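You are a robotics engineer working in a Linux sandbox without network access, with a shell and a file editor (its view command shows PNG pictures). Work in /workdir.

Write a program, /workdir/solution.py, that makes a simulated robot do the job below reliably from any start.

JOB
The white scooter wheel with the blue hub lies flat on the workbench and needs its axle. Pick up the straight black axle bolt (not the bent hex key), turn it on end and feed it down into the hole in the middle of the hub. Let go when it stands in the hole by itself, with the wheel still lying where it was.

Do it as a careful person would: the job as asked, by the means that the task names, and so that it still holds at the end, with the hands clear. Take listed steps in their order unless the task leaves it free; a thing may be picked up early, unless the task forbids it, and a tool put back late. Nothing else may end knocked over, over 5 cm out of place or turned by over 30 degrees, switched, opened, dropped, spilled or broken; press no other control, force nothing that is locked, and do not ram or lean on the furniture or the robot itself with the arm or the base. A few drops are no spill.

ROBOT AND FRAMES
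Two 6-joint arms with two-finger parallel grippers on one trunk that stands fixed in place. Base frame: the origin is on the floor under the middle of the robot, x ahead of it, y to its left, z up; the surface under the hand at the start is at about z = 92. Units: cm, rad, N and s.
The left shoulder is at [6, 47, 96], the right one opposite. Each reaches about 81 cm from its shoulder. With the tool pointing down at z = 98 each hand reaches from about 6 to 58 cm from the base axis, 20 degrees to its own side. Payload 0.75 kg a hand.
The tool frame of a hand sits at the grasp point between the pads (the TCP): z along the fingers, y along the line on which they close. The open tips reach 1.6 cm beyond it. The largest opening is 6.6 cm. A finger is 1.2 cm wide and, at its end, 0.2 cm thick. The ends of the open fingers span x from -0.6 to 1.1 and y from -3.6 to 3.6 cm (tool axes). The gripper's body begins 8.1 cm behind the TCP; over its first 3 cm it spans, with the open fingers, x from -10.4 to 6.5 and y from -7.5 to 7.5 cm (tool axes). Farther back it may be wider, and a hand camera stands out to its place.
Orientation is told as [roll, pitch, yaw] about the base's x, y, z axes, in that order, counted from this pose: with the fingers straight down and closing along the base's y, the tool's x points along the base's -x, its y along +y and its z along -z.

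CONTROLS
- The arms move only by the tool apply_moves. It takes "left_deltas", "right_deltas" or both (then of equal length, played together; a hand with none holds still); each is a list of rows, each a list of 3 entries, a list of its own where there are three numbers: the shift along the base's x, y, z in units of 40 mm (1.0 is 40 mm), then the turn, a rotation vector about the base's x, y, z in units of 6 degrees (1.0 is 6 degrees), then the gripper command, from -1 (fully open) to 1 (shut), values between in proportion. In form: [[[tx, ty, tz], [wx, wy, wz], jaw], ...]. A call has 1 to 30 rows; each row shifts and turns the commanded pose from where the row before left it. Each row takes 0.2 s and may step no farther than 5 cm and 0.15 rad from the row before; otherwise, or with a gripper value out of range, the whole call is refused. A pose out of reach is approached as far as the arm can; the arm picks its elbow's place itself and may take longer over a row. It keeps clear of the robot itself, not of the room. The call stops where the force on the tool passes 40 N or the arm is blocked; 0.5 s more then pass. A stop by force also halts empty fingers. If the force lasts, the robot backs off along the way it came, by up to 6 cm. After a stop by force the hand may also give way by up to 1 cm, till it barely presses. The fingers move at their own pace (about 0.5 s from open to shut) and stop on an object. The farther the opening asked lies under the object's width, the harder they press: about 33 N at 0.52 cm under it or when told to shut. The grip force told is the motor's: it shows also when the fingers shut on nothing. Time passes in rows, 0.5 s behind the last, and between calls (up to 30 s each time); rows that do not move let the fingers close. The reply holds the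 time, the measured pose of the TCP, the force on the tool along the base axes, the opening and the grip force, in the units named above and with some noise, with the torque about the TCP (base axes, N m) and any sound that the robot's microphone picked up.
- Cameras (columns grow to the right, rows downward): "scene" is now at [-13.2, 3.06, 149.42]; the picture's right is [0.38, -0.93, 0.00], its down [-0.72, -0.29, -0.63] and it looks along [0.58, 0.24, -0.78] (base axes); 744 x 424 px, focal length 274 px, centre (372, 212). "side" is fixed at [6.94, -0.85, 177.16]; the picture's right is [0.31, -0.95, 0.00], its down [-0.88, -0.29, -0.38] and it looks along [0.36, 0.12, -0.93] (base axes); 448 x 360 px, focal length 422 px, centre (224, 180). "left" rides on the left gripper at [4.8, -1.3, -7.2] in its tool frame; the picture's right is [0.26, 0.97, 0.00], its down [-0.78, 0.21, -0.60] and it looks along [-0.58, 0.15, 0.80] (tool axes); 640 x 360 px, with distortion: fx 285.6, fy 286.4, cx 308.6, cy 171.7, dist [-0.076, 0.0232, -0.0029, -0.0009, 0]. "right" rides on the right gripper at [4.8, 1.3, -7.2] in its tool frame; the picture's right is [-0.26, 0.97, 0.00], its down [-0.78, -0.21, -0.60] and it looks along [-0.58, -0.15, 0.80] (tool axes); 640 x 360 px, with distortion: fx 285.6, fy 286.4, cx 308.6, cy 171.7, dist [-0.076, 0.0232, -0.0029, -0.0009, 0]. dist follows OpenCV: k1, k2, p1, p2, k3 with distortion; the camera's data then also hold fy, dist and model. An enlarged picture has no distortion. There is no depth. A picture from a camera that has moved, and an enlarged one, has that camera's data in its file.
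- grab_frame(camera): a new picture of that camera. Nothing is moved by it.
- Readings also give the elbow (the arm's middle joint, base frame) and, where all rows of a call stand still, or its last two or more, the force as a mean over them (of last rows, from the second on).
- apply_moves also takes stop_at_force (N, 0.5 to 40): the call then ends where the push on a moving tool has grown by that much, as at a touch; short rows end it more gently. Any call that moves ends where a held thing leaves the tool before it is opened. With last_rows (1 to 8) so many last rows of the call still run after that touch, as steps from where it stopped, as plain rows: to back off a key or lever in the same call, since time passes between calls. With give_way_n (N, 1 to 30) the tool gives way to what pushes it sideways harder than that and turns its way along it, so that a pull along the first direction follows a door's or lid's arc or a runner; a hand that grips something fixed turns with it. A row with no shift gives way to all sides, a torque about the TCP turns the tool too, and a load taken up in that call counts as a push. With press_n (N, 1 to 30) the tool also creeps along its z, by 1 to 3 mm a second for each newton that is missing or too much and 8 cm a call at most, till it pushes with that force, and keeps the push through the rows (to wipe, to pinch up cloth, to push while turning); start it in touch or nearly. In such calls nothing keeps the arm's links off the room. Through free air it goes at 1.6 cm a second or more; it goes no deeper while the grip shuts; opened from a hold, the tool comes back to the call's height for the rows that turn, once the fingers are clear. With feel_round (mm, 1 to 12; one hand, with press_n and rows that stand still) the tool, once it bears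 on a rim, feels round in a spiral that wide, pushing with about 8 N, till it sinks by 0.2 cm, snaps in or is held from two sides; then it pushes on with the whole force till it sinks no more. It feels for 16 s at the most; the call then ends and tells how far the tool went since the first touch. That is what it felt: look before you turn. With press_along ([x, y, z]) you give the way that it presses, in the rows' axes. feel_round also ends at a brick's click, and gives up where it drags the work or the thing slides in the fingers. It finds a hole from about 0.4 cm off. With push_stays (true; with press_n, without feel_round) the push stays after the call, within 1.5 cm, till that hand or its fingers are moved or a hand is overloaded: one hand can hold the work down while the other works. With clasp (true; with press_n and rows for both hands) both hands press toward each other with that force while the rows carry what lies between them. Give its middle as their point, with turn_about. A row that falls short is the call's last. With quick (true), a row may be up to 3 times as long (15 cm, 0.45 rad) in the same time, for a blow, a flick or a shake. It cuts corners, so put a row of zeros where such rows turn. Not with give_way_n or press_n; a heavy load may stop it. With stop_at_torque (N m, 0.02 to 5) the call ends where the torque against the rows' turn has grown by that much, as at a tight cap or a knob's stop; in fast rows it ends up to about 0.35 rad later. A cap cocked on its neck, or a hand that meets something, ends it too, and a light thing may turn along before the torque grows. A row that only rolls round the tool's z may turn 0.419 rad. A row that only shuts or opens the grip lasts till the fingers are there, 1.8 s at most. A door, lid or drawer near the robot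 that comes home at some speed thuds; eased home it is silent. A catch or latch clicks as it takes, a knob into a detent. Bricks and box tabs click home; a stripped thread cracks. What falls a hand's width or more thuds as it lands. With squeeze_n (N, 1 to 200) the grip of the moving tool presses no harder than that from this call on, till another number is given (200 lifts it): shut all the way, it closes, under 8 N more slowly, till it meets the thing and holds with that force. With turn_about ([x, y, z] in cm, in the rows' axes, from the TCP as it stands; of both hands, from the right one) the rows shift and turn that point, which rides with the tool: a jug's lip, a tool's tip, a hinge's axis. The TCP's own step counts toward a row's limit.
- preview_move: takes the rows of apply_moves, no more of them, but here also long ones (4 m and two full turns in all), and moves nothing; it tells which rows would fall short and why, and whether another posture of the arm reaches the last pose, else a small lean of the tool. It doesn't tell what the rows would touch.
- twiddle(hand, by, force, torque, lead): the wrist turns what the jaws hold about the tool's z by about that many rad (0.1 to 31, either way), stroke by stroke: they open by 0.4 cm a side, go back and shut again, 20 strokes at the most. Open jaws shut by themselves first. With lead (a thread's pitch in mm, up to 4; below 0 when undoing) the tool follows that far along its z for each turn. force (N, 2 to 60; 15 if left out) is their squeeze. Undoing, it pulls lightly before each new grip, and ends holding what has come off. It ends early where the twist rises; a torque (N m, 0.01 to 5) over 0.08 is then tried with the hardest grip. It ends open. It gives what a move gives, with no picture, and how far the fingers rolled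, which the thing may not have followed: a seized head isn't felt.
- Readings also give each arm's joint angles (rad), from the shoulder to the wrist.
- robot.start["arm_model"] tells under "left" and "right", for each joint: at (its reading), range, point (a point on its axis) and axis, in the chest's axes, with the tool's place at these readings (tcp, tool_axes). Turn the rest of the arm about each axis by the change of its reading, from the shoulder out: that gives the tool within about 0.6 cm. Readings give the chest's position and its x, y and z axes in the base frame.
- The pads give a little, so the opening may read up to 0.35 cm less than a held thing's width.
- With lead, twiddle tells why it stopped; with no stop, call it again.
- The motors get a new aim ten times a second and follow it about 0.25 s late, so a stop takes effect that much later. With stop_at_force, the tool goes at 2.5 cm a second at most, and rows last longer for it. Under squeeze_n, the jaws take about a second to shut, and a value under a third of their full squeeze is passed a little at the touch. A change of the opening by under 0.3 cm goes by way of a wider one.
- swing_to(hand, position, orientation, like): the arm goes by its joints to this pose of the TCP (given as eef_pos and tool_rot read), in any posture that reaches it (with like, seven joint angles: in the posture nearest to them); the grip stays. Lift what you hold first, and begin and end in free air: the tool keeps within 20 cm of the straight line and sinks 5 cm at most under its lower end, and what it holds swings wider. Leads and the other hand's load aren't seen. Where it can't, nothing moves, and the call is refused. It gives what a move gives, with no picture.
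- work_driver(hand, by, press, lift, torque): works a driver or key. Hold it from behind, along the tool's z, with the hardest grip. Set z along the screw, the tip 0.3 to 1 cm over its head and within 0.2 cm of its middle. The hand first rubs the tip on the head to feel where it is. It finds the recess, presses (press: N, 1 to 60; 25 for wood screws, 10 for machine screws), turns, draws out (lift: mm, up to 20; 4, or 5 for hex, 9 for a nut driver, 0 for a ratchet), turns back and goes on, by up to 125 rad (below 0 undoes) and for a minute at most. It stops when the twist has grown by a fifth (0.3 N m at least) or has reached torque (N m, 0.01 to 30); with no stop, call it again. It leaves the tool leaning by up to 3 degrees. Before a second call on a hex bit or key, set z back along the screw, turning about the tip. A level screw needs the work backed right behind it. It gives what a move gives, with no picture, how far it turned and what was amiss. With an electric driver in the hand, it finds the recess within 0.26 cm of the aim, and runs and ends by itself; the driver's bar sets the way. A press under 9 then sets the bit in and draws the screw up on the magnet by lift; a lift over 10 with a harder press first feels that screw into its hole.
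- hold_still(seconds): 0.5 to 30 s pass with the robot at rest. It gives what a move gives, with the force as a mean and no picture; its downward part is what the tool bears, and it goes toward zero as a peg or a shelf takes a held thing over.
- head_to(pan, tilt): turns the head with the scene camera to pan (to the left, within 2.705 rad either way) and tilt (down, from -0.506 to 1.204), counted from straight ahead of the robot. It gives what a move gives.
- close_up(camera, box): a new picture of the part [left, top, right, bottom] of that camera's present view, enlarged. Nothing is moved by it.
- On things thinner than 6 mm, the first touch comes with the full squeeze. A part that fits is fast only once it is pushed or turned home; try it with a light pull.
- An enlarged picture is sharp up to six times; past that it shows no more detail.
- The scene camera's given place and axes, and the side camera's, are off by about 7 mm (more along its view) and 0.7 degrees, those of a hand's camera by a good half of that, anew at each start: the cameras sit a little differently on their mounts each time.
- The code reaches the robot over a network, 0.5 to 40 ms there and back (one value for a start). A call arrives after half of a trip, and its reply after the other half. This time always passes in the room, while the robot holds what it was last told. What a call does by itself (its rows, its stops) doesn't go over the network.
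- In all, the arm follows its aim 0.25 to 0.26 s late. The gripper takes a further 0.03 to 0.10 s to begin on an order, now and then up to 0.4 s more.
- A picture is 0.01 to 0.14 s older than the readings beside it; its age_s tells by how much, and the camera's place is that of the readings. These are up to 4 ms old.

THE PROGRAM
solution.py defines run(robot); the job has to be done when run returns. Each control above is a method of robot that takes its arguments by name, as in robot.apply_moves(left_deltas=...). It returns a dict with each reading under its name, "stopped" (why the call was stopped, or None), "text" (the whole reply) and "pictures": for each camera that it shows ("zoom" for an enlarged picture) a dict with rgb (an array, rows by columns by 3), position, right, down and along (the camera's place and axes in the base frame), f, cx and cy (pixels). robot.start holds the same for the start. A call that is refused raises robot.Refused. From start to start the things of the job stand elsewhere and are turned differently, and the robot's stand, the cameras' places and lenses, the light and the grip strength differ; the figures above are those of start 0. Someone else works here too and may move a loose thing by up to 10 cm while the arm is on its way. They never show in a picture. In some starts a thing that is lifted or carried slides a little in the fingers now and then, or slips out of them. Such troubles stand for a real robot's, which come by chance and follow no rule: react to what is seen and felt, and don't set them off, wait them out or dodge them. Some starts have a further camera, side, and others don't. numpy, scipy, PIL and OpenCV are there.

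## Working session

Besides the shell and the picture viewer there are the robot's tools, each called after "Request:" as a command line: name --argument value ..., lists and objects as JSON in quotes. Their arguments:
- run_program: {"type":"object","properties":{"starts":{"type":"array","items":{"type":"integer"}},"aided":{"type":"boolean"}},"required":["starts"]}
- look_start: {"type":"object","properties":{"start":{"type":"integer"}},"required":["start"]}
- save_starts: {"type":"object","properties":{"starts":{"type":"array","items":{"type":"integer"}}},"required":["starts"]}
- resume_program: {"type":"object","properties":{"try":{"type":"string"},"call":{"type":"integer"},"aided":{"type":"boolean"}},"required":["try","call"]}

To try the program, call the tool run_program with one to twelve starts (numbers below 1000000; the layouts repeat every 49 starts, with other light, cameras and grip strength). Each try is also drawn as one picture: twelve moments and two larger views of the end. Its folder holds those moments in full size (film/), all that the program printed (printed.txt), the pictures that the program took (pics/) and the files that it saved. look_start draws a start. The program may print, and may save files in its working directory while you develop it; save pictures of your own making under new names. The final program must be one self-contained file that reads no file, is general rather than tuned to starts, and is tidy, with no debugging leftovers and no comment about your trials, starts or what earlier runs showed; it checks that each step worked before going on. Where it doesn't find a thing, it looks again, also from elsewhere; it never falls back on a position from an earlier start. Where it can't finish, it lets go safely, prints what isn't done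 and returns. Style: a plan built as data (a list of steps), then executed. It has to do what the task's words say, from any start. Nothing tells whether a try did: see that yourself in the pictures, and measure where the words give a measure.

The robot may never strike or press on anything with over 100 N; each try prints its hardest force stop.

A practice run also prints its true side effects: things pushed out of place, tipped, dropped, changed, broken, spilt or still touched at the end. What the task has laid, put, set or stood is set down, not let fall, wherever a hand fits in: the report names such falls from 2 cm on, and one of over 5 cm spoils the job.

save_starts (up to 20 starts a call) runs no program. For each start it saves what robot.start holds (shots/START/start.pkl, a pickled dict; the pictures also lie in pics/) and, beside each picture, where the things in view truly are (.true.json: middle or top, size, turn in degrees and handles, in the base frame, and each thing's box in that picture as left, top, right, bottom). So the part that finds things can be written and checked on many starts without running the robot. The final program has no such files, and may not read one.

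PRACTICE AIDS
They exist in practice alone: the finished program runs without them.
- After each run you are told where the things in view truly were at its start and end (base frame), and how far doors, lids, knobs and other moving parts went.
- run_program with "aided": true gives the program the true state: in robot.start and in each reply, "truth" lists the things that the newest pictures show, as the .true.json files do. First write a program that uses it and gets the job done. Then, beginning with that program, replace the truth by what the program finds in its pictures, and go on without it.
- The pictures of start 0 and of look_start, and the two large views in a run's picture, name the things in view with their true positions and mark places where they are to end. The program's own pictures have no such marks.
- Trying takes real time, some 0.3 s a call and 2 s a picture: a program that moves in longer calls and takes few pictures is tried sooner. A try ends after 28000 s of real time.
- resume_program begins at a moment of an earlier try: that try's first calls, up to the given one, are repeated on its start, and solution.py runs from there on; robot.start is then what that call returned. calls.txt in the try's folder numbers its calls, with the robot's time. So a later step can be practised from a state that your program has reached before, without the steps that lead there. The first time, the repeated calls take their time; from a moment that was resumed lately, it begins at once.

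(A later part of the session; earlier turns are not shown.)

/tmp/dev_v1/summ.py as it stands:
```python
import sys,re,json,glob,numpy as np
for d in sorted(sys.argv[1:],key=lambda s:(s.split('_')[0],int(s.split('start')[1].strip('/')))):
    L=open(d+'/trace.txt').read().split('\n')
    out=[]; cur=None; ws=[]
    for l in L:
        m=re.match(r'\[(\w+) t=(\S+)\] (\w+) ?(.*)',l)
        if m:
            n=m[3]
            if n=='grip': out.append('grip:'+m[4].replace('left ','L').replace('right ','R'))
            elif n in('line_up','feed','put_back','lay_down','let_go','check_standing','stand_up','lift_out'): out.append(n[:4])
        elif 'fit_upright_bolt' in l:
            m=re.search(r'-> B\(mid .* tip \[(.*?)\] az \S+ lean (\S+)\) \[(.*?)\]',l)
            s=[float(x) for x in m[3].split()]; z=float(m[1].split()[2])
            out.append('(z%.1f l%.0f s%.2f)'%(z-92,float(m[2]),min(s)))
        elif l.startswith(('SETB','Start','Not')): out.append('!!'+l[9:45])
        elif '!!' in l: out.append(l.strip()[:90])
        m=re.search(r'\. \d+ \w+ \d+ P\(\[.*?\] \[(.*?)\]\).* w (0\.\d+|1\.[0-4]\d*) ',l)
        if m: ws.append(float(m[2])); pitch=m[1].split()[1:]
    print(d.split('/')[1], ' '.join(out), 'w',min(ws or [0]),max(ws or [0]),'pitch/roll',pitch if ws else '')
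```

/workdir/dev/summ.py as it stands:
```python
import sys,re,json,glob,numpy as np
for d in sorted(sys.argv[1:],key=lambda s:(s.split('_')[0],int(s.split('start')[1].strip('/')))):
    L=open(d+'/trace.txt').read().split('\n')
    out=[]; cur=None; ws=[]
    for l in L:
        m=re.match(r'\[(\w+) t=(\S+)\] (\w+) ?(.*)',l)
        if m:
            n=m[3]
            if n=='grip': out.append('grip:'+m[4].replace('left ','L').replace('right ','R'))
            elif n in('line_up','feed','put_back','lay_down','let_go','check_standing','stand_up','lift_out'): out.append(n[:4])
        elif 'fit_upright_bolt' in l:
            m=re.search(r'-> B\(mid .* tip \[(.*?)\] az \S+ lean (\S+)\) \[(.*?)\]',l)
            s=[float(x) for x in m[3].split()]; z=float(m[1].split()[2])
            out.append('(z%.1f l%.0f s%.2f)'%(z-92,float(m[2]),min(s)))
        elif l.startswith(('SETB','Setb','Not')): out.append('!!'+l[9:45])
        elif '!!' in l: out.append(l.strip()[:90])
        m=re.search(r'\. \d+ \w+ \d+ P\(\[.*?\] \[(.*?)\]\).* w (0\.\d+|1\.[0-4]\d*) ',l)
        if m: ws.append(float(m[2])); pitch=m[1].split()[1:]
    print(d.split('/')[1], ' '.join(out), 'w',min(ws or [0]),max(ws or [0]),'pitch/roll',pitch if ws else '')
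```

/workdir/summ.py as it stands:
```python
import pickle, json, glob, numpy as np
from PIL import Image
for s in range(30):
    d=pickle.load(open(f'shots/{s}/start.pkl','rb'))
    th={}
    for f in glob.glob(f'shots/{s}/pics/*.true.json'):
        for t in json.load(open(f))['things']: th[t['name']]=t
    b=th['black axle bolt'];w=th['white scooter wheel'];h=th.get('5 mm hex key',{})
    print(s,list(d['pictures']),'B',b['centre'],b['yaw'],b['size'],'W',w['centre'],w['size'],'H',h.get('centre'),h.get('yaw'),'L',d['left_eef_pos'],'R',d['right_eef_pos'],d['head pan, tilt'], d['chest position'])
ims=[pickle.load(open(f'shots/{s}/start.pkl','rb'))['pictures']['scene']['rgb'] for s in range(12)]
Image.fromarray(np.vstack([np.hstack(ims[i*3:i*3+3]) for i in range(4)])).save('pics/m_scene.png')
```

Request:
run_program --starts '[52,101,102,107,115,124]' --aided true

```text
start 52: the program ran to its end; ended at 168 s after 137 calls; force stops 0; side effects: none; picture: runs/017_start52/film.png
truly, at the start (base frame, cm): black axle bolt middle [49.8, -3.8, 92.6], turned 52.0 degrees; white scooter wheel middle [55.0, 22.0, 93.2], turned -90.0 degrees; 5 mm hex key middle [62.0, 12.0, 92.2], turned -80.0 degrees; sponge middle [61.0, -17.0, 93.6]; sanding block middle [65.0, -3.0, 93.5], turned -5.0 degrees
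truly, at the end (base frame, cm): black axle bolt middle [54.6, 21.8, 95.4], turned -69.0 degrees; white scooter wheel middle [55.0, 22.0, 93.2], turned -90.0 degrees; red wheel bearing middle [61.5, 45.3, 92.3], turned -90.0 degrees; red wheel bearing middle [61.5, 48.9, 92.3], turned -90.0 degrees; red wheel bearing middle [61.5, 52.5, 92.3], turned -90.0 degrees
truly, parts that move: heat gun switch slides from 0 (shut) to 14 (open) mm: -0 at the start, -0 to -0 on the way, -0 at the end; roller drum turns from 0 (shut) to 360 (open) degrees: -0.2 at the start, -0.2 to -0.2 on the way, -0.2 at the end
t=20.3 Setback: the bolt is not where it was.
t=95.7 Setback: the left arm's move ended early: stopped in row 9 (left hand): the held thing left the tool; the commanded pose is now the measured one.
t=168.2 end 137 168.2 (([54.6, 21.8, 95.4], -69.0, 88), [55.0, 22.0, 93.2])

start 101: the program ran to its end; ended at 129 s after 110 calls; force stops 0; side effects: none; picture: runs/017_start101/film.png
truly, at the start (base frame, cm): black axle bolt middle [49.8, -3.8, 92.6], turned 53.0 degrees; white scooter wheel middle [55.0, 22.0, 93.2], turned -90.0 degrees; sponge middle [61.0, -17.0, 93.6]; 5 mm hex key middle [62.0, 12.0, 92.2], turned -80.0 degrees; sanding block middle [65.0, -3.0, 93.5], turned -5.0 degrees
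truly, at the end (base frame, cm): black axle bolt middle [54.8, 22.0, 95.4], turned 143.0 degrees; white scooter wheel middle [55.0, 22.0, 93.2], turned -90.0 degrees; red wheel bearing middle [61.5, 45.3, 92.3], turned -90.0 degrees; red wheel bearing middle [61.5, 48.9, 92.3], turned -90.0 degrees; red wheel bearing middle [61.5, 52.5, 92.3], turned -90.0 degrees
truly, parts that move: heat gun switch slides from 0 (shut) to 14 (open) mm: -0 at the start, -0 to -0 on the way, -0 at the end; parts scale tare button slides from 0 (shut) to 2 (open) mm: -0 at the start, -0 to -0 on the way, -0 at the end; roller drum turns from 0 (shut) to 360 (open) degrees: -0.2 at the start, -0.2 to -0.2 on the way, -0.2 at the end
t=129.4 end 110 129.4 (([54.8, 22.0, 95.4], 143.0, 88), [55.0, 22.0, 93.2])

start 102: the program ran to its end; ended at 122 s after 98 calls; force stops 0; side effects: none; picture: runs/017_start102/film.png
truly, at the start (base frame, cm): black axle bolt middle [51.8, -10.4, 92.6], turned -41.0 degrees; white scooter wheel middle [55.0, 2.0, 93.2], turned -90.0 degrees; 5 mm hex key middle [62.0, -8.0, 92.2], turned -80.0 degrees; sanding block middle [65.0, -23.0, 93.5], turned -5.0 degrees; sponge middle [61.0, -37.0, 93.6]; red wheel bearing middle [61.5, 25.3, 92.3], turned -90.0 degrees; red wheel bearing middle [61.5, 28.9, 92.3], turned -90.0 degrees
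truly, at the end (base frame, cm): black axle bolt middle [54.9, 2.1, 95.4], turned 132.0 degrees; white scooter wheel middle [55.0, 2.0, 93.2], turned -90.0 degrees; parts scale tare button middle [60.4, 40.5, 93.9], slid to -0.0 (shut 0.0, open 0.2); sponge middle [61.0, -37.0, 93.6]; red wheel bearing middle [61.5, 32.5, 92.3], turned -90.0 degrees; ultrasonic bath power button middle [58.7, 60.5, 94.6], slid to -0.0 (shut 0.0, open 0.2); red wheel bearing middle [61.5, 28.9, 92.3], turned -90.0 degrees
truly, parts that move: parts scale tare button slides from 0 (shut) to 2 (open) mm: -0 at the start, -0 to -0 on the way, -0 at the end; ultrasonic bath power button slides from 0 (shut) to 2 (open) mm: -0 at the start, -0 to -0 on the way, -0 at the end; roller drum turns from 0 (shut) to 360 (open) degrees: -0.2 at the start, -0.2 to -0.2 on the way, -0.2 at the end
t=121.6 end 98 121.6 (([54.9, 2.1, 95.4], 132.0, 88), [55.0, 2.0, 93.2])

start 107: the program ran to its end; ended at 127 s after 106 calls; force stops 0; side effects: none; picture: runs/017_start107/film.png
truly, at the start (base frame, cm): black axle bolt middle [52.1, -11.7, 92.6], turned -72.0 degrees; white scooter wheel middle [55.0, 12.0, 93.2], turned -90.0 degrees; 5 mm hex key middle [62.0, 2.0, 92.2], turned -80.0 degrees; red wheel bearing middle [61.5, 35.3, 92.3], turned -90.0 degrees; sponge middle [61.0, -27.0, 93.6]; sanding block middle [65.0, -13.0, 93.5], turned -5.0 degrees; red wheel bearing middle [61.5, 38.9, 92.3], turned -90.0 degrees; red wheel bearing middle [61.5, 42.5, 92.3], turned -90.0 degrees
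truly, at the end (base frame, cm): black axle bolt middle [55.0, 12.2, 95.4], turned 138.0 degrees; white scooter wheel middle [55.0, 12.0, 93.2], turned -90.0 degrees; parts scale tare button middle [60.4, 50.5, 93.9], slid to -0.0 (shut 0.0, open 0.2); red wheel bearing middle [61.5, 38.9, 92.3], turned -90.0 degrees; red wheel bearing middle [61.5, 42.5, 92.3], turned -90.0 degrees; red wheel bearing middle [61.5, 35.3, 92.3], turned -90.0 degrees; sponge middle [61.0, -27.0, 93.6]
truly, parts that move: parts scale tare button slides from 0 (shut) to 2 (open) mm: -0 at the start, -0 to -0 on the way, -0 at the end; cleaner spray trigger turns from 0 (shut) to 20 (open) degrees: -0 at the start, -0 to -0 on the way, -0 at the end; roller drum turns from 0 (shut) to 360 (open) degrees: -0.2 at the start, -0.2 to -0.2 on the way, -0.2 at the end
t=55.8 Setback: the bolt is not where it was.
t=127.4 end 106 127.4 (([55.0, 12.2, 95.4], 138.0, 88), [55.0, 12.0, 93.2])

start 115: the program ran to its end; ended at 385 s after 309 calls; force stops 0; side effects: axle was dropped, not set down; picture: runs/017_start115/film.png
truly, at the start (base frame, cm): black axle bolt middle [44.1, -5.8, 92.6], turned 30.0 degrees; white scooter wheel middle [50.0, 17.0, 93.2], turned -90.0 degrees; 5 mm hex key middle [57.0, 7.0, 92.2], turned -80.0 degrees; sanding block middle [60.0, -8.0, 93.5], turned -5.0 degrees; sponge middle [56.0, -22.0, 93.6]; red wheel bearing middle [56.5, 40.3, 92.3], turned -90.0 degrees; red wheel bearing middle [56.5, 43.9, 92.3], turned -90.0 degrees; red wheel bearing middle [56.5, 47.5, 92.3], turned -90.0 degrees
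truly, at the end (base frame, cm): black axle bolt middle [19.0, 10.7, 5.1], turned 147.0 degrees; white scooter wheel middle [50.0, 17.0, 93.2], turned -90.0 degrees; red wheel bearing middle [56.5, 40.3, 92.3], turned -90.0 degrees; red wheel bearing middle [56.5, 43.9, 92.3], turned -90.0 degrees; red wheel bearing middle [56.5, 47.5, 92.3], turned -90.0 degrees; parts scale tare button middle [55.4, 55.5, 93.9], slid to -0.0 (shut 0.0, open 0.2); heat gun switch middle [62.6, -45.2, 97.2], slid to -0.0 (shut 0.0, open 1.4); sponge middle [56.0, -22.0, 93.6]
truly, parts that move: parts scale tare button slides from 0 (shut) to 2 (open) mm: -0 at the start, -0 to -0 on the way, -0 at the end; heat gun switch slides from 0 (shut) to 14 (open) mm: -0 at the start, -0 to -0 on the way, -0 at the end; roller drum turns from 0 (shut) to 360 (open) degrees: -0.2 at the start, -0.2 to -0.2 on the way, -0.2 at the end; cleaner spray trigger turns from 0 (shut) to 20 (open) degrees: -0 at the start, -0 to -0 on the way, -0 at the end; ultrasonic bath timer knob turns from 0 (shut) to 270 (open) degrees: 0 at the start, 0 to 0 on the way, 0 at the end
t=77.5 Setback: the left arm's move ended early: stopped in row 11 (left hand): the held thing left the tool; the commanded pose is now the measured one.
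t=118.7 Setback: the bolt does not stand in the hub.
t=155.0 Setback: the bolt does not stand in the hub.
t=185.1 Setback: the bolt is not where it was.
t=226.6 Setback: the bolt does not stand in the hub.
t=254.8 Setback: the bolt is not where it was.
t=282.9 Setback: the bolt is not where it was.
t=317.8 Setback: the bolt is not where it was.
t=348.8 Setback: the bolt is not where it was.
t=379.8 Setback: the bolt is not where it was.
t=385.4 Not done: the bolt has not been stood in the hub.
t=385.4 end 309 385.4 (([19.0, 10.7, 5.1], 147.0, 30), [50.0, 17.0, 93.2])

start 124: the program ran to its end; ended at 104 s after 89 calls; force stops 0; side effects: none; picture: runs/017_start124/film.png
truly, at the start (base frame, cm): black axle bolt middle [46.4, -8.7, 92.6], turned -149.0 degrees; white scooter wheel middle [55.0, 2.0, 93.2], turned -90.0 degrees; 5 mm hex key middle [62.0, -8.0, 92.2], turned -80.0 degrees; red wheel bearing middle [61.5, 25.3, 92.3], turned -90.0 degrees; sanding block middle [65.0, -23.0, 93.5], turned -5.0 degrees; red wheel bearing middle [61.5, 28.9, 92.3], turned -90.0 degrees
truly, at the end (base frame, cm): black axle bolt middle [54.9, 2.2, 95.4], turned 72.0 degrees; white scooter wheel middle [55.0, 2.0, 93.2], turned -90.0 degrees; parts scale tare button middle [60.4, 40.5, 93.9], slid to -0.0 (shut 0.0, open 0.2); sponge middle [61.0, -37.0, 93.6]; red wheel bearing middle [61.5, 32.5, 92.3], turned -90.0 degrees; red wheel bearing middle [61.5, 28.9, 92.3], turned -90.0 degrees; ultrasonic bath power button middle [58.7, 60.5, 94.6], slid to -0.0 (shut 0.0, open 0.2)
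truly, parts that move: ultrasonic bath power button slides from 0 (shut) to 2 (open) mm: -0 at the start, -0 to -0 on the way, -0 at the end; parts scale tare button slides from 0 (shut) to 2 (open) mm: -0 at the start, -0 to -0 on the way, -0 at the end; roller drum turns from 0 (shut) to 360 (open) degrees: -0.2 at the start, -0.2 to -0.2 on the way, -0.2 at the end
t=29.0 Setback: the bolt is not between the fingers.
t=104.2 end 89 104.2 (([54.9, 2.2, 95.4], 72.0, 88), [55.0, 2.0, 93.2])
```

```bash
cd /workdir; python3 dev/summ.py runs/017_* | cut -c1-400; for s in 52 115; do echo == $s; grep -B12 -A12 'Setback: the left' runs/017_start$s/trace.txt | cut -c1-200; done
```

```text
017_start52 !!the bolt is not where it was. grip:RG(180,42,0,0) lay_ grip:LG(0,116,0,0) !! 73 stopped in row 9 (left hand): the held thing left the tool; the commanded pose is no !!the left arm's move ended early: sto grip:LG(0,116,0,0) line (z4.3 l4 s0.66) (z3.1 l1 s0.63) (z3.3 l0 s0.65) feed (z-0.2 l3 s0.45) let_ chec (z-0.0 l1 s0.69) w 0.01 0.69 pitch/roll ['25.9', '-2.5']
017_start101 grip:RG(180,42,0,20) lay_ grip:LG(0,116,0,0) line (z4.2 l1 s0.66) (z3.4 l2 s0.66) feed (z-0.2 l2 s0.47) let_ chec (z-0.1 l1 s0.70) w 0.64 0.68 pitch/roll ['27.7', '-1.8']
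017_start102 grip:RG(180,42,0,20) lay_ grip:LG(0,116,0,0) line (z6.1 l5 s0.61) (z3.4 l1 s0.57) feed (z0.3 l1 s0.45) let_ chec (z-0.1 l1 s0.71) w 0.55 0.65 pitch/roll ['25.5', '2.5']
017_start107 grip:RG(0,42,0,-20) lay_ !!the bolt is not where it was. grip:LG(0,116,0,0) line (z5.6 l4 s0.56) (z3.4 l0 s0.57) feed (z-0.2 l2 s0.43) let_ chec (z-0.0 l0 s0.69) w 0.59 0.68 pitch/roll ['29.7', '1.7']
017_start115 grip:RG(180,42,0,0) lay_ grip:LG(0,116,0,0) !! 63 stopped in row 11 (left hand): the held thing left the tool; the commanded pose is n !!the left arm's move ended early: sto chec (z-0.9 l32 s0.24) !!the bolt does not stand in the hub. chec (z-1.4 l32 s0.26) !!the bolt does not stand in the hub. !!the bolt is not where it was. chec (z-1.2 l32 s0.24) !!the bolt does not stand in the hub
017_start124 grip:RG(0,42,0,-20) !!the bolt is not between the fingers. grip:LG(0,116,0,0) line (z5.0 l3 s0.68) (z3.5 l0 s0.67) feed (z-0.2 l3 s0.46) let_ chec (z-0.0 l1 s0.68) w 0.0 0.65 pitch/roll ['24.2', '-2.8']
== 52
      . 66 left 1 P([42.67  2.85 93.17] [178.8 115.8  -0.5]) aim- [ 0.37 -0.51 -0.02] w 2.78 F [-13.7, 21.8, -0.1] 
      . 67 left 1 P([42.87  2.52 93.18] [178.5 116.2   0.6]) aim- [ 0.44 -0.15 -0.22] w 2.82 F [1.9, -2.2, 4.8] 
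      . 68 left 1 P([42.92  2.52 93.16] [178.6 116.3   0.6]) aim- [ 0.28  0.24 -0.44] w 2.86 F [-4.4, 4.2, 3.0] 
      . 69 left 1 P([42.78  2.74 93.2 ] [179.  115.9  -0.2]) aim- [ 0.1  -0.23  0.15] w 2.84 F [-7.2, 13.7, -1.0] 
      . 70 left 3 P([42.62  2.84 93.22] [178.6 115.4  -0.8]) aim- [ 0.26 -0.33  0.13] w 0.69 F [-8.1, 12.7, -0.4] ([45.0, 2.3, 92.6], -1.0, 30)
      . 71 left 3 P([42.84  2.48 98.96] [178.8 115.6  -0.4]) aim- [ 0.09 -0.07  2.71] w 0.68 F [-2.2, 3.6, -9.7] ([45.3, 2.0, 98.3], 0.0, 30)
     go left P([42.62  2.84 99.  ] [178.6 115.4  -0.8]) miss [ 0.22 -0.36 -0.04] [-0.4 -0.2  0.2] calls 1 w 0.68
[71 t=92.4] turn_on_end left -1.18
      . 72 left 2 P([ 42.92   2.5  103.46] [178.9 116.   -0.3]) aim- [ 0.16 -0.23  0.39] w 0.68 F [-15.9, 26.4, -12.9] ([45.3, 2.2, 102.8], 1.0, 30)
     go left P([ 42.84   2.48 103.18] [178.8 115.6  -0.4]) miss [0.08 0.02 0.28] [-0.2 -0.4  0.1] calls 1 w 0.68
    !! 73 stopped in row 9 (left hand): the held thing left the tool; the commanded pose is now the measured one ['stopped in row 9 (left hand): the held thing left the tool; the commanded pose is now
      . 73 left 20 P([ 38.21  14.45 103.71] [-140.8   85.4    0.6]) aim- [0. 0. 0.] w 0.01 F [-15.0, 14.1, -9.6] ([36.8, 11.7, 92.4], 33.0, 150)
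Setback: the left arm's move ended early: stopped in row 9 (left hand): the held thing left the tool; the commanded pose is now the measured one.
[73 t=95.7] park left
      . 74 left 3 P([ 38.24  14.41 103.7 ] [-141.4   86.1    0.5]) aim- [-0.03  0.04  0.01] w 2.78 F [-9.1, 9.6, -4.6] 
      . 75 left 25 P([ 26.06  39.67 116.32] [-0.7 91.   0.2]) aim- [-0.6   0.47 -0.23] w 6.59 F [8.4, -5.1, 8.0] 
     go left P([ 26.  40. 116.] [-0. 90.  0.]) miss [ 0.06 -0.33  0.32] [ 0.2  1.  -0.7] calls 1 w 6.59
[75 t=102.6] park right
[75 t=102.6] survey 
    78 fit_lying_bolt  -> B(mid [ 63.02 -50.99  92.55] tip [ 62.76 -54.37  92.43] az -94.4 lean 88.0) 0.45 | true (([36.8, 11.7, 92.4], 33.0, 150), [55.0, 22.0, 93.2])
    78 fit_lying_bolt  -> B(mid [38.73 11.3  92.55] tip [41.58 13.14 92.43] az 32.8 lean 88.0) 0.70 | true (([36.8, 11.7, 92.4], 33.0, 150), [55.0, 22.0, 93.2])
    79 fit_lying_bolt  -> B(mid [38.71 11.29 92.55] tip [41.56 13.13 92.43] az 32.8 lean 88.0) 0.83 | true (([36.8, 11.7, 92.4], 33.0, 150), [55.0, 22.0, 93.2])
    79 dark_width  -> 0.78 | true 
    79 dark_width  -> 1.22 | true 
[79 t=103.6] plan_job 
== 115
      . 56 left 1 P([36.02  0.4  93.54] [177.4 115.8  -0.2]) aim- [ 0.13 -0.2  -0.32] w 2.73 F [-2.8, 1.3, 6.0] 
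      . 57 left 1 P([36.05  0.21 93.51] [177.3 116.    0.3]) aim- [ 0.19 -0.   -0.45] w 2.77 F [1.8, -6.6, 8.3] 
      . 58 left 1 P([36.03  0.2  93.48] [177.6 116.5   0.3]) aim- [ 0.19  0.18 -0.66] w 2.73 F [1.3, -10.1, 11.3] 
      . 59 left 1 P([35.96  0.37 93.53] [177.5 115.9  -0.2]) aim- [ 0.17 -0.06 -0.11] w 2.82 F [-7.0, 15.9, -1.7] 
      . 60 left 3 P([35.94  0.38 93.51] [177.3 115.8  -0.2]) aim- [ 0.19 -0.07 -0.09] w 0.67 F [-4.4, 7.2, 1.5] ([38.5, 0.7, 92.5], -1.0, 30)
      . 61 left 3 P([35.96  0.18 98.6 ] [177.6 115.4  -0.5]) aim- [0.18 0.11 2.71] w 0.67 F [0.5, -0.7, -8.9] ([38.5, 0.5, 97.6], 0.0, 29)
     go left P([35.94  0.38 99.  ] [177.3 115.8  -0.2]) miss [ 0.02 -0.2  -0.4 ] [0.3 0.4 0.4] calls 1 w 0.67
[61 t=73.9] turn_on_end left -1.22
      . 62 left 2 P([ 36.1    0.17 103.67] [178.2 115.9   0. ]) aim- [0.16 0.   0.26] w 0.67 F [-11.1, 25.3, -10.5] ([38.6, 0.6, 102.7], 1.0, 30)
     go left P([ 35.96   0.18 103.18] [177.6 115.4  -0.5]) miss [ 0.14 -0.01  0.49] [-0.5 -0.5  0.6] calls 1 w 0.67
    !! 63 stopped in row 11 (left hand): the held thing left the tool; the commanded pose is now the measured one ['heard: thud', 'stopped in row 11 (left hand): the held thing left the tool; the comm
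      . 63 left 20 P([ 31.09  12.57 103.55] [-130.6   76.1    0.7]) aim- [0. 0. 0.] w 0.0 F [-11.6, 11.6, -6.7] ([19.0, 10.7, 5.1], 147.0, 30)
Setback: the left arm's move ended early: stopped in row 11 (left hand): the held thing left the tool; the commanded pose is now the measured one.
[63 t=77.5] park left
      . 64 left 3 P([ 31.16  12.52 103.51] [-131.1   76.7    0.5]) aim- [-0.07  0.05  0.04] w 2.81 F [-8.4, 11.5, -5.6] 
      . 65 left 23 P([ 25.97  39.43 116.08] [-1.2 91.1  0. ]) aim- [-0.44  0.6   0.36] w 6.59 F [1.0, -0.9, -7.5] 
     go left P([ 26.  40. 116.] [-0. 90.  0.]) miss [-0.03 -0.57  0.08] [ 0.   1.1 -1.2] calls 1 w 6.59
[65 t=84.0] park right
[65 t=84.0] survey 
    68 fit_lying_bolt  -> B(mid [20.76 10.65 92.55] tip [20.73  7.25 92.43] az -90.4 lean 88.0) 0.41 | true (([19.0, 10.7, 5.1], 147.0, 30), [50.0, 17.0, 93.2])
    74 fit_lying_bolt  -> B(mid [20.15 13.36 92.55] tip [20.32 16.75 92.43] az 87.2 lean 88.0) 0.43 | true (([19.0, 10.7, 5.1], 147.0, 30), [50.0, 17.0, 93.2])
    79 fit_lying_bolt  -> B(mid [20.45 10.44 92.55] tip [20.6  13.84 92.43] az 87.4 lean 88.0) 0.51 | true (([19.0, 10.7, 5.1], 147.0, 30), [50.0, 17.0, 93.2])
    80 fit_lying_bolt  -> B(mid [20.41  9.86 92.55] tip [20.59 13.26 92.43] az 87.1 lean 88.0) 0.47 | true (([19.0, 10.7, 5.1], 147.0, 30), [50.0, 17.0, 93.2])
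    80 dark_width  -> 1.66 | true 
    80 dark_width  -> 1.70 | true 
```

View /workdir/runs/017_start115/film.png

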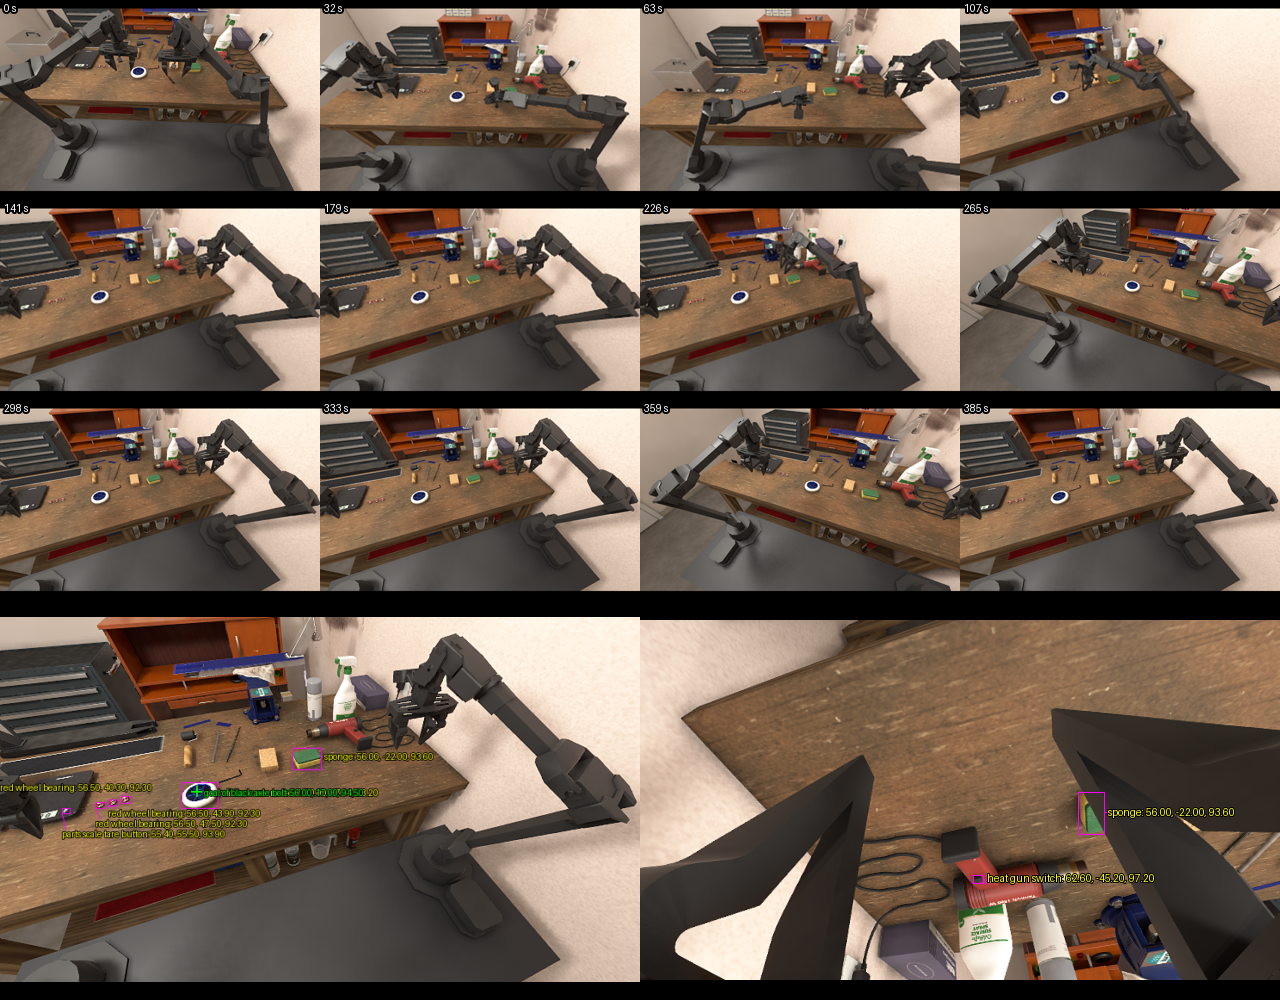

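```bash
cd /workdir; ls; ls dev; cat build.sh; wc -l dev/p*.py; cat dev/p1_head.py
```

```text
__pycache__
build.sh
dev
mont.py
pics
runs
shots
solution.py
start0
summ.py
dbg.py
exp1.py
kin.py
p1_head.py
p2_vision.py
p3_arm.py
p4_plan.py
p5_job.py
run1.py
run2.py
run3.py
summ.py
t1.py
t2.py
t3.py
t4.py
t5.py
t6.py
t7.py
t8.py
t9.py
tv.py
#!/bin/bash
# build.sh [moves] : development build with tracing;  build.sh final : the plain program
cd /workdir
cat dev/p1_head.py dev/p2_vision.py dev/p3_arm.py dev/p4_plan.py dev/p5_job.py > solution.py
if [ "$1" != final ]; then
  echo "DBG_MOVES = $([ "$1" = moves ] && echo True || echo False)" >> solution.py
  echo "DBG_STEPS = 'survey park aim_at_bolt grip lay_down find_bolt_again turn_on_end watch line_up feed let_go check_standing plan_job look_with_hand put_back'.split()" >> solution.py
  cat dev/dbg.py >> solution.py
fi
python3 -m py_compile solution.py
   61 dev/p1_head.py
  304 dev/p2_vision.py
  186 dev/p3_arm.py
  138 dev/p4_plan.py
  302 dev/p5_job.py
  991 total
"""Stand the black axle bolt in the hub of the scooter wheel.

The bolt is gripped at a slant, so that the wrist can turn it on end with the
hand still clear of the bench. If no arm can grip it like that where it lies,
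it is first laid down again at a better place. The head camera and the camera
of the free hand then guide it into the hole, measured against the wheel's rim.

Lengths are in cm, angles in rad, all in the robot's base frame.
"""
from collections import Counter, namedtuple
from contextlib import suppress
from itertools import product

import cv2
import numpy as np
from scipy import ndimage
from scipy.optimize import least_squares
from scipy.spatial.transform import Rotation

rad = np.radians
UP = np.array([0.0, 0.0, 1.0])

# The things of the job.
BENCH = 92.0
WHEEL_R, WHEEL_H = 5.5, 2.4
RIM_R, RIM_H = 3.97, 2.3         # the circle where blue hub and white tyre meet
BOLT_L, SHAFT_L, SHAFT_R, HEAD_R = 6.8, 6.0, 0.4, 0.65
LYING_H = 0.55                   # height of the lying bolt's axis


class Setback(Exception):
    """A step did not have the effect that it should."""


def unit(v):
    return v / np.linalg.norm(v, axis=-1, keepdims=True)


def heading(azimuth, pitch=0.0):
    """The direction with this azimuth that points `pitch` below the level."""
    c = np.cos(pitch)
    return np.stack(np.broadcast_arrays(c * np.cos(azimuth), c * np.sin(azimuth), -np.sin(pitch)), -1)


def azimuth_of(v):
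    return np.arctan2(v[1], v[0])


def wrap(angle):
    return (angle + np.pi) % (2 * np.pi) - np.pi


def turn(rotvec):
    return Rotation.from_rotvec(rotvec).as_matrix()


def turn_between(a, b):
    """The rotation vector that takes orientation a to orientation b."""
    return Rotation.from_matrix(b @ a.T).as_rotvec()
```

```bash
cd /workdir; cat dev/p2_vision.py
```

```text
# --------------------------------------------------------------------- seeing

class View:
    """A picture together with its camera."""

    def __init__(self, picture):
        self.rgb = np.asarray(picture["rgb"], np.float32)
        self.position = np.array(picture["position"], float)
        self.axes = np.array([picture[k] for k in ("right", "down", "along")], float)
        self.focal = np.array([picture["f"], picture.get("fy", picture["f"])], float)
        self.centre = np.array([picture["cx"], picture["cy"]], float) - 0.5
        self.size = np.array(self.rgb.shape[1::-1])
        if "dist" in picture:
            lens = np.diag([*self.focal, 1.0])
            lens[:2, 2] = self.centre
            self.rgb = cv2.undistort(self.rgb, lens, np.array(picture["dist"], float))
        # Low on black things and their sheen, high on bright or coloured ones, also in shadow.
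        smooth = cv2.GaussianBlur(self.rgb, (0, 0), 0.8)
        self.shade = np.log(smooth.max(2) - 0.75 * smooth.min(2) + 6)

    def project(self, points):
        local = (points - self.position) @ self.axes.T
        return local[..., :2] / local[..., 2:] * self.focal + self.centre

    def rays(self, pixels):
        flat = (pixels - self.centre) / self.focal
        return flat @ self.axes[:2] + self.axes[2]

    def on_level(self, pixels, z):
        rays = self.rays(pixels)
        return self.position + rays * (z - self.position[2]) / rays[..., 2:]

    def scale_at(self, point):
        """Pixels to the cm."""
        return self.focal[0] / ((point - self.position) @ self.axes[2])


def sample(image, pixels):
    return ndimage.map_coordinates(image, [pixels[..., 1], pixels[..., 0]], order=1, mode="nearest")


def edge_contrast(view, points, outward, margin):
    """How much blacker the picture is inside these outline points than outside, -1 to 1."""
    inside, outside = (sample(view.shade, view.project(points + s * margin * outward)) for s in (-1, 1))
    return np.tanh(1.3 * (outside - inside))


def blobs(mask, min_area):
    """The pixel coordinates of each connected part of a mask."""
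    count, labels, stats, _ = cv2.connectedComponentsWithStats(mask.astype(np.uint8))
    for i in range(1, count):
        if stats[i, cv2.CC_STAT_AREA] >= min_area:
            yield np.argwhere(labels == i)[:, ::-1].astype(float)


def circle(centre, radius, height, count=90):
    angles = np.linspace(0, 2 * np.pi, count, endpoint=False)
    return centre + radius * heading(angles) + height * UP


def rim_edge(view, wheel, reach):
    """Pixels near the expected rim where the picture steps from hub to tyre."""
    ring = view.project(circle(wheel, RIM_R, RIM_H))
    outward = unit(view.project(circle(wheel, RIM_R + 0.1, RIM_H)) - ring)
    scale = view.scale_at(wheel)
    offsets = np.linspace(-reach, reach, 81) * scale
    lines = sample(view.rgb[..., 0], ring[:, None] + offsets[:, None] * outward[:, None])
    width = max(1.0, 1.0 / (offsets[1] - offsets[0]))
    slope = ndimage.gaussian_filter1d(lines, width, axis=1, order=1)
    found = ring + offsets[slope.argmax(1), None] * outward
    margin = max(2.0, 0.1 * scale) * outward
    inside, outside = (sample(view.rgb[..., 0], found + side * margin) for side in (-1, 1))
    blue = sample(view.rgb[..., 2], found - margin)
    return found[(outside > 2 * inside + 20) & (blue > 1.2 * inside)]


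def blue_patches(view):
    red, green, blue = np.moveaxis(cv2.GaussianBlur(view.rgb, (0, 0), 0.8), 2, 0)
    mask = ((blue > 1.4 * red + 8) & (blue > 1.15 * green)).astype(np.uint8)
    return blobs(cv2.morphologyEx(mask, cv2.MORPH_CLOSE, np.ones((3, 3), np.uint8)), 40)


def find_wheel(view):
    """Where the middle of the wheel rests on the bench, or None."""
    best, most = None, 45
    for pixels in blue_patches(view):
        if view.rays(pixels)[:, 2].max() > -0.1:
            continue
        flat = view.on_level(pixels, BENCH + RIM_H)[:, :2]
        middle, radius = cv2.minEnclosingCircle(flat.astype(np.float32))
        if not 0.7 < radius / RIM_R < 1.4:
            continue
        wheel = np.array([*middle, BENCH])
        edge = rim_edge(view, wheel, 1.2)
        if len(edge) > most:
            flat = view.on_level(edge, BENCH + RIM_H)[:, :2]
            fit = least_squares(lambda c: np.linalg.norm(flat - c[:2], axis=1) - c[2],
                                [*middle, radius], loss="cauchy", f_scale=0.1)
            best, most = np.array([*fit.x[:2], BENCH]), len(edge)
    return best


def turn_to_hub(view, wheel):
    """Roughly correct a hand camera's axes, so that the hub shows where it is known to lie."""
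    expected = unit(wheel + RIM_H * UP - view.position)
    rays = unit(view.rays(np.vstack([np.empty((0, 2)), *blue_patches(view)])))
    near = rays[rays @ expected > np.cos(rad(20))]
    if len(near):
        view.axes = Rotation.align_vectors([expected], [near.mean(0)])[0].apply(view.axes)


def register(view, wheel, tilt_doubt):
    """Correct a view's camera pose so that its rim lies level at `wheel`.

    Returns where the wheel lay by the uncorrected view, or None if it isn't seen.
    """
    seen = find_wheel(view)
    if seen is None:
        return None
    rim = wheel + RIM_H * UP
    arm, axes = view.position - seen - RIM_H * UP, view.axes

    def place(change):
        tilt = turn([change[3], change[4], 0.0])
        view.position, view.axes = rim + tilt @ arm + change[:3], axes @ tilt.T

    def misfit(change, edge):
        place(change)
        off = np.linalg.norm(view.on_level(edge, rim[2]) - rim, axis=1) - RIM_R
        return np.append(off / 0.03, change[3:] / tilt_doubt)

    change = np.zeros(5)
    for reach in (0.9, 0.3):
        place(change)
        edge = rim_edge(view, wheel, reach)
        if len(edge) < 40:
            return None
        change = least_squares(misfit, change, args=(edge,), loss="soft_l1", x_scale=[1, 1, 1, .03, .03]).x
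    return seen if np.median(np.abs(misfit(change, edge))) < 2 else None


Bolt = namedtuple("Bolt", "tip axis")     # the axis points from the tip to the head

STATIONS = np.concatenate([np.linspace(0.25, SHAFT_L - 0.4, 22), np.linspace(SHAFT_L + 0.2, BOLT_L - 0.15, 4)])
RADII = np.where(STATIONS < SHAFT_L, SHAFT_R, HEAD_R)


def along(bolt, distance):
    return bolt.tip + distance * bolt.axis


def outline_score(view, tips, axes, margin, floor=0.0):
    """How well the picture shows the bolt's outline in each of many poses, up to 1.
    What lies under the height `floor` is taken as hidden, and counts as fair."""
    tips, axes = tips[:, None], axes[:, None]
    sight = unit(tips + BOLT_L / 2 * axes - view.position)
    across = unit(np.cross(axes, sight))
    onward = np.cross(sight, across)
    depth = np.cross(across, axes)
    depth *= np.sign(np.sum(depth * onward, -1, keepdims=True))

    spine = tips + STATIONS[:, None] * axes
    left, right = (edge_contrast(view, spine + s * RADII[:, None] * across, s * across, margin) for s in (-1, 1))
    sides = np.where(spine[..., 2] > floor, 0.25 * (left + right) + 0.5 * np.minimum(left, right), 0.4)
    arc = np.array([[-0.6], [0.0], [0.6]])
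    cap = np.sin(arc) * across + np.cos(arc) * depth
    top = edge_contrast(view, tips + BOLT_L * axes + 0.9 * HEAD_R * cap, onward, margin).mean(1)
    end = edge_contrast(view, tips - 0.85 * SHAFT_R * cap, -onward, margin).mean(1)
    end = np.where(tips[:, 0, 2] > floor, end, 0.4)
    return (sides.sum(1) + 3 * top + 3 * end) / (len(STATIONS) + 6)


def search(score, start, spread, margins, draws=1500):
    """Maximise score(candidates, margin) by drawing again and again round the best ones."""
    random = np.random.default_rng(0)
    best = np.array([start], float)
    cloud = best + random.normal(size=(draws, len(start))) * spread
    for margin in margins:
        cloud = np.vstack([best, cloud])
        scores = score(cloud, margin)
        best = cloud[np.argsort(-scores)[:20]]
        parents, others, thirds = best[(len(best) * random.random((3, 300)) ** 2).astype(int)]
        sizes = 10 ** random.uniform(-2.0, -0.2, (300, 1))
        cloud = parents + 0.6 * (others - thirds) + sizes * random.normal(size=parents.shape) * spread
    return best[0], scores.max()


def dark_bars(view):
    """Middle and azimuth of each dark streak on the bench of about the bolt's size."""
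    scale = view.scale_at(view.on_level(view.size / 2, BENCH))
    size = int(2.2 * scale) | 1
    ground = cv2.morphologyEx(view.shade, cv2.MORPH_CLOSE, cv2.getStructuringElement(cv2.MORPH_ELLIPSE, (size, size)))
    bars = []
    for pixels in blobs(ground - view.shade > 0.6, 1.5 * scale ** 2):
        flat = view.on_level(pixels, BENCH + LYING_H)
        axes = np.linalg.svd(flat - flat.mean(0), full_matrices=False)[2]
        extent = flat @ axes.T
        length, width = np.ptp(extent, axis=0)[:2]
        if 4.5 < length < 10.5 and width < 3.0:
            middle = (extent.min(0) + extent.max(0)) / 2 @ axes
            bars.append((middle, azimuth_of(axes[0])))
    return bars


def fit_lying_bolt(view, middle, azimuth, doubt=0.3, height_doubt=0.01):
    """The lying bolt near this place, either way round, that best explains the picture; and its score."""
    sight = view.position - middle

    def poses(x):
        centres = middle + x[:, :2] @ np.eye(3)[:2] + x[:, 3:] * sight / sight[2]
        axes = heading(x[:, 2], -0.035)
        return centres - BOLT_L / 2 * axes, axes

    def score(x, margin):
        return outline_score(view, *poses(x), margin) - 0.002 * (x[:, 3] / height_doubt) ** 2

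    margins = np.maximum(np.geomspace(0.25, 0.05, 16), max(0.11, 1.0 / view.scale_at(middle)))
    spread = [doubt, doubt, 0.1, height_doubt]
    x, value = max((search(score, [0, 0, azimuth + flip, 0], spread, margins, int(4000 * doubt))
                    for flip in (0, np.pi)), key=lambda result: result[1])
    tips, axes = poses(x[None])
    return Bolt(tips[0], axes[0]), value


def dark_width(view, bolt, start, end):
    """The width of the black band between two stations of the bolt."""
    across = unit(np.cross(bolt.axis, bolt.tip - view.position))
    offsets = np.linspace(-1.2, 1.2, 121)
    spine = along(bolt, np.linspace(start, end, 12)[:, None, None])
    profile = sample(view.shade, view.project(spine + offsets[:, None] * across)).mean(0)
    dark, light = np.percentile(profile, [15, 85])
    band = offsets[profile < (dark + light) / 2]
    return np.ptp(band) if light - dark > 0.45 else 0.0


def has_bolt_shape(view, bolt):
    """Tells the bolt from the thinner hex key and from other dark streaks."""
    shaft, head = dark_width(view, bolt, 0.8, 4.8), dark_width(view, bolt, SHAFT_L + 0.2, BOLT_L - 0.2)
    return 0.68 < shaft < 1.15 and shaft + 0.2 < head < 1.8


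def fit_upright_bolt(views, guess, doubt, lean_doubt):
    """The bolt near this guess that best explains two registered views; and its score in each."""
    def poses(x):
        axes = unit(guess.axis + x[:, 3:] @ np.eye(3)[:2])
        return along(guess, BOLT_L / 2) + x[:, :3] - BOLT_L / 2 * axes, axes

    def scores(x, margin):
        return np.array([outline_score(view, *poses(x), margin, BENCH + WHEEL_H - 0.2) for view in views])

    spread = np.array([doubt] * 3 + [lean_doubt] * 2)
    margins = np.maximum(np.geomspace(0.3, 0.03, 30), 0.08)
    x, _ = search(lambda x, margin: scores(x, margin).mean(0) - 0.002 * np.sum((x / spread) ** 2, 1),
                  np.zeros(5), spread, margins, 8000)
    tips, axes = poses(x[None])
    return Bolt(tips[0], axes[0]), scores(x[None], 0.11)[:, 0]


# Edges of an open finger as its hand's camera sees them: from, to, outward (tool axes, +y finger).
FINGER_EDGES = np.array([[(0.71, 3.3, 1.6), (-0.17, 3.3, 1.6), (0.0, -0.7, 0.7)],
                         [(-0.17, 3.3, 1.6), (-0.58, 3.3, -0.6), (-0.7, -0.7, 0.0)],
                         [(0.71, 3.65, 1.6), (1.11, 3.89, 0.2), (0.7, 0.5, 0.5)]])


def centre_on_fingers(view, pose):
    """Correct a hand camera's place so that the open fingers show where they are."""
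    edges = np.concatenate([FINGER_EDGES, FINGER_EDGES * [1, -1, 1]]) @ pose.axes.T
    share = np.linspace(0.12, 0.88, 6)[:, None, None]
    points = pose.place + ((1 - share) * edges[:, 0] + share * edges[:, 1]).reshape(-1, 3)
    outward = np.tile(edges[:, 2], (len(share), 1))
    offset, value = search(lambda x, margin: edge_contrast(view, points + x[:, None], outward, margin).mean(1),
                           np.zeros(3), 0.5, np.geomspace(0.25, 0.06, 14), 3000)
    if value > 0.4:
        view.position = view.position - offset


class BenchMap:
    """How far each place on the bench is from its edges and from things lying on it."""
    CORNER, CELL, CELLS = np.array([15.0, -55.0]), 0.5, (130, 220)

    def __init__(self, view, wheel, bolt):
        places = np.stack([*(np.indices(self.CELLS) * self.CELL + self.CORNER[:, None, None]),
                           np.full(self.CELLS, BENCH)], -1)
        pixels = view.project(places)
        in_view = np.all((pixels > 0) & (pixels < view.size - 1), -1)
        colour = np.log(np.stack([sample(view.rgb[..., c], pixels) for c in range(3)], -1) + 10)
        colour = cv2.GaussianBlur(colour, (0, 0), 0.8)
        from_wheel = np.linalg.norm(places - wheel, axis=-1)
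        off = colour - np.median(colour[in_view & (from_wheel < 25)], 0)
        light = off.mean(-1)
        bare = in_view & (np.abs(off - light[..., None]).max(-1) < 0.17)
        bare &= (light > -0.55) & (np.abs(light - ndimage.median_filter(light, 31)) < 0.25)
        if bolt is not None:
            station = np.clip((places - bolt.tip) @ bolt.axis, 0, BOLT_L)
            bare |= np.linalg.norm((places - along(bolt, station[..., None]))[..., :2], axis=-1) < 2.0
        bare = ~ndimage.binary_opening(~bare, np.ones((2, 2))) & (from_wheel > WHEEL_R)
        self.distance = ndimage.distance_transform_edt(np.pad(bare, 1))[1:-1, 1:-1] * self.CELL

    def room(self, points):
        """The least free distance round these points."""
        cells = (np.atleast_2d(points)[:, :2] - self.CORNER) / self.CELL
        return sample(self.distance, cells[:, ::-1]).min()
```

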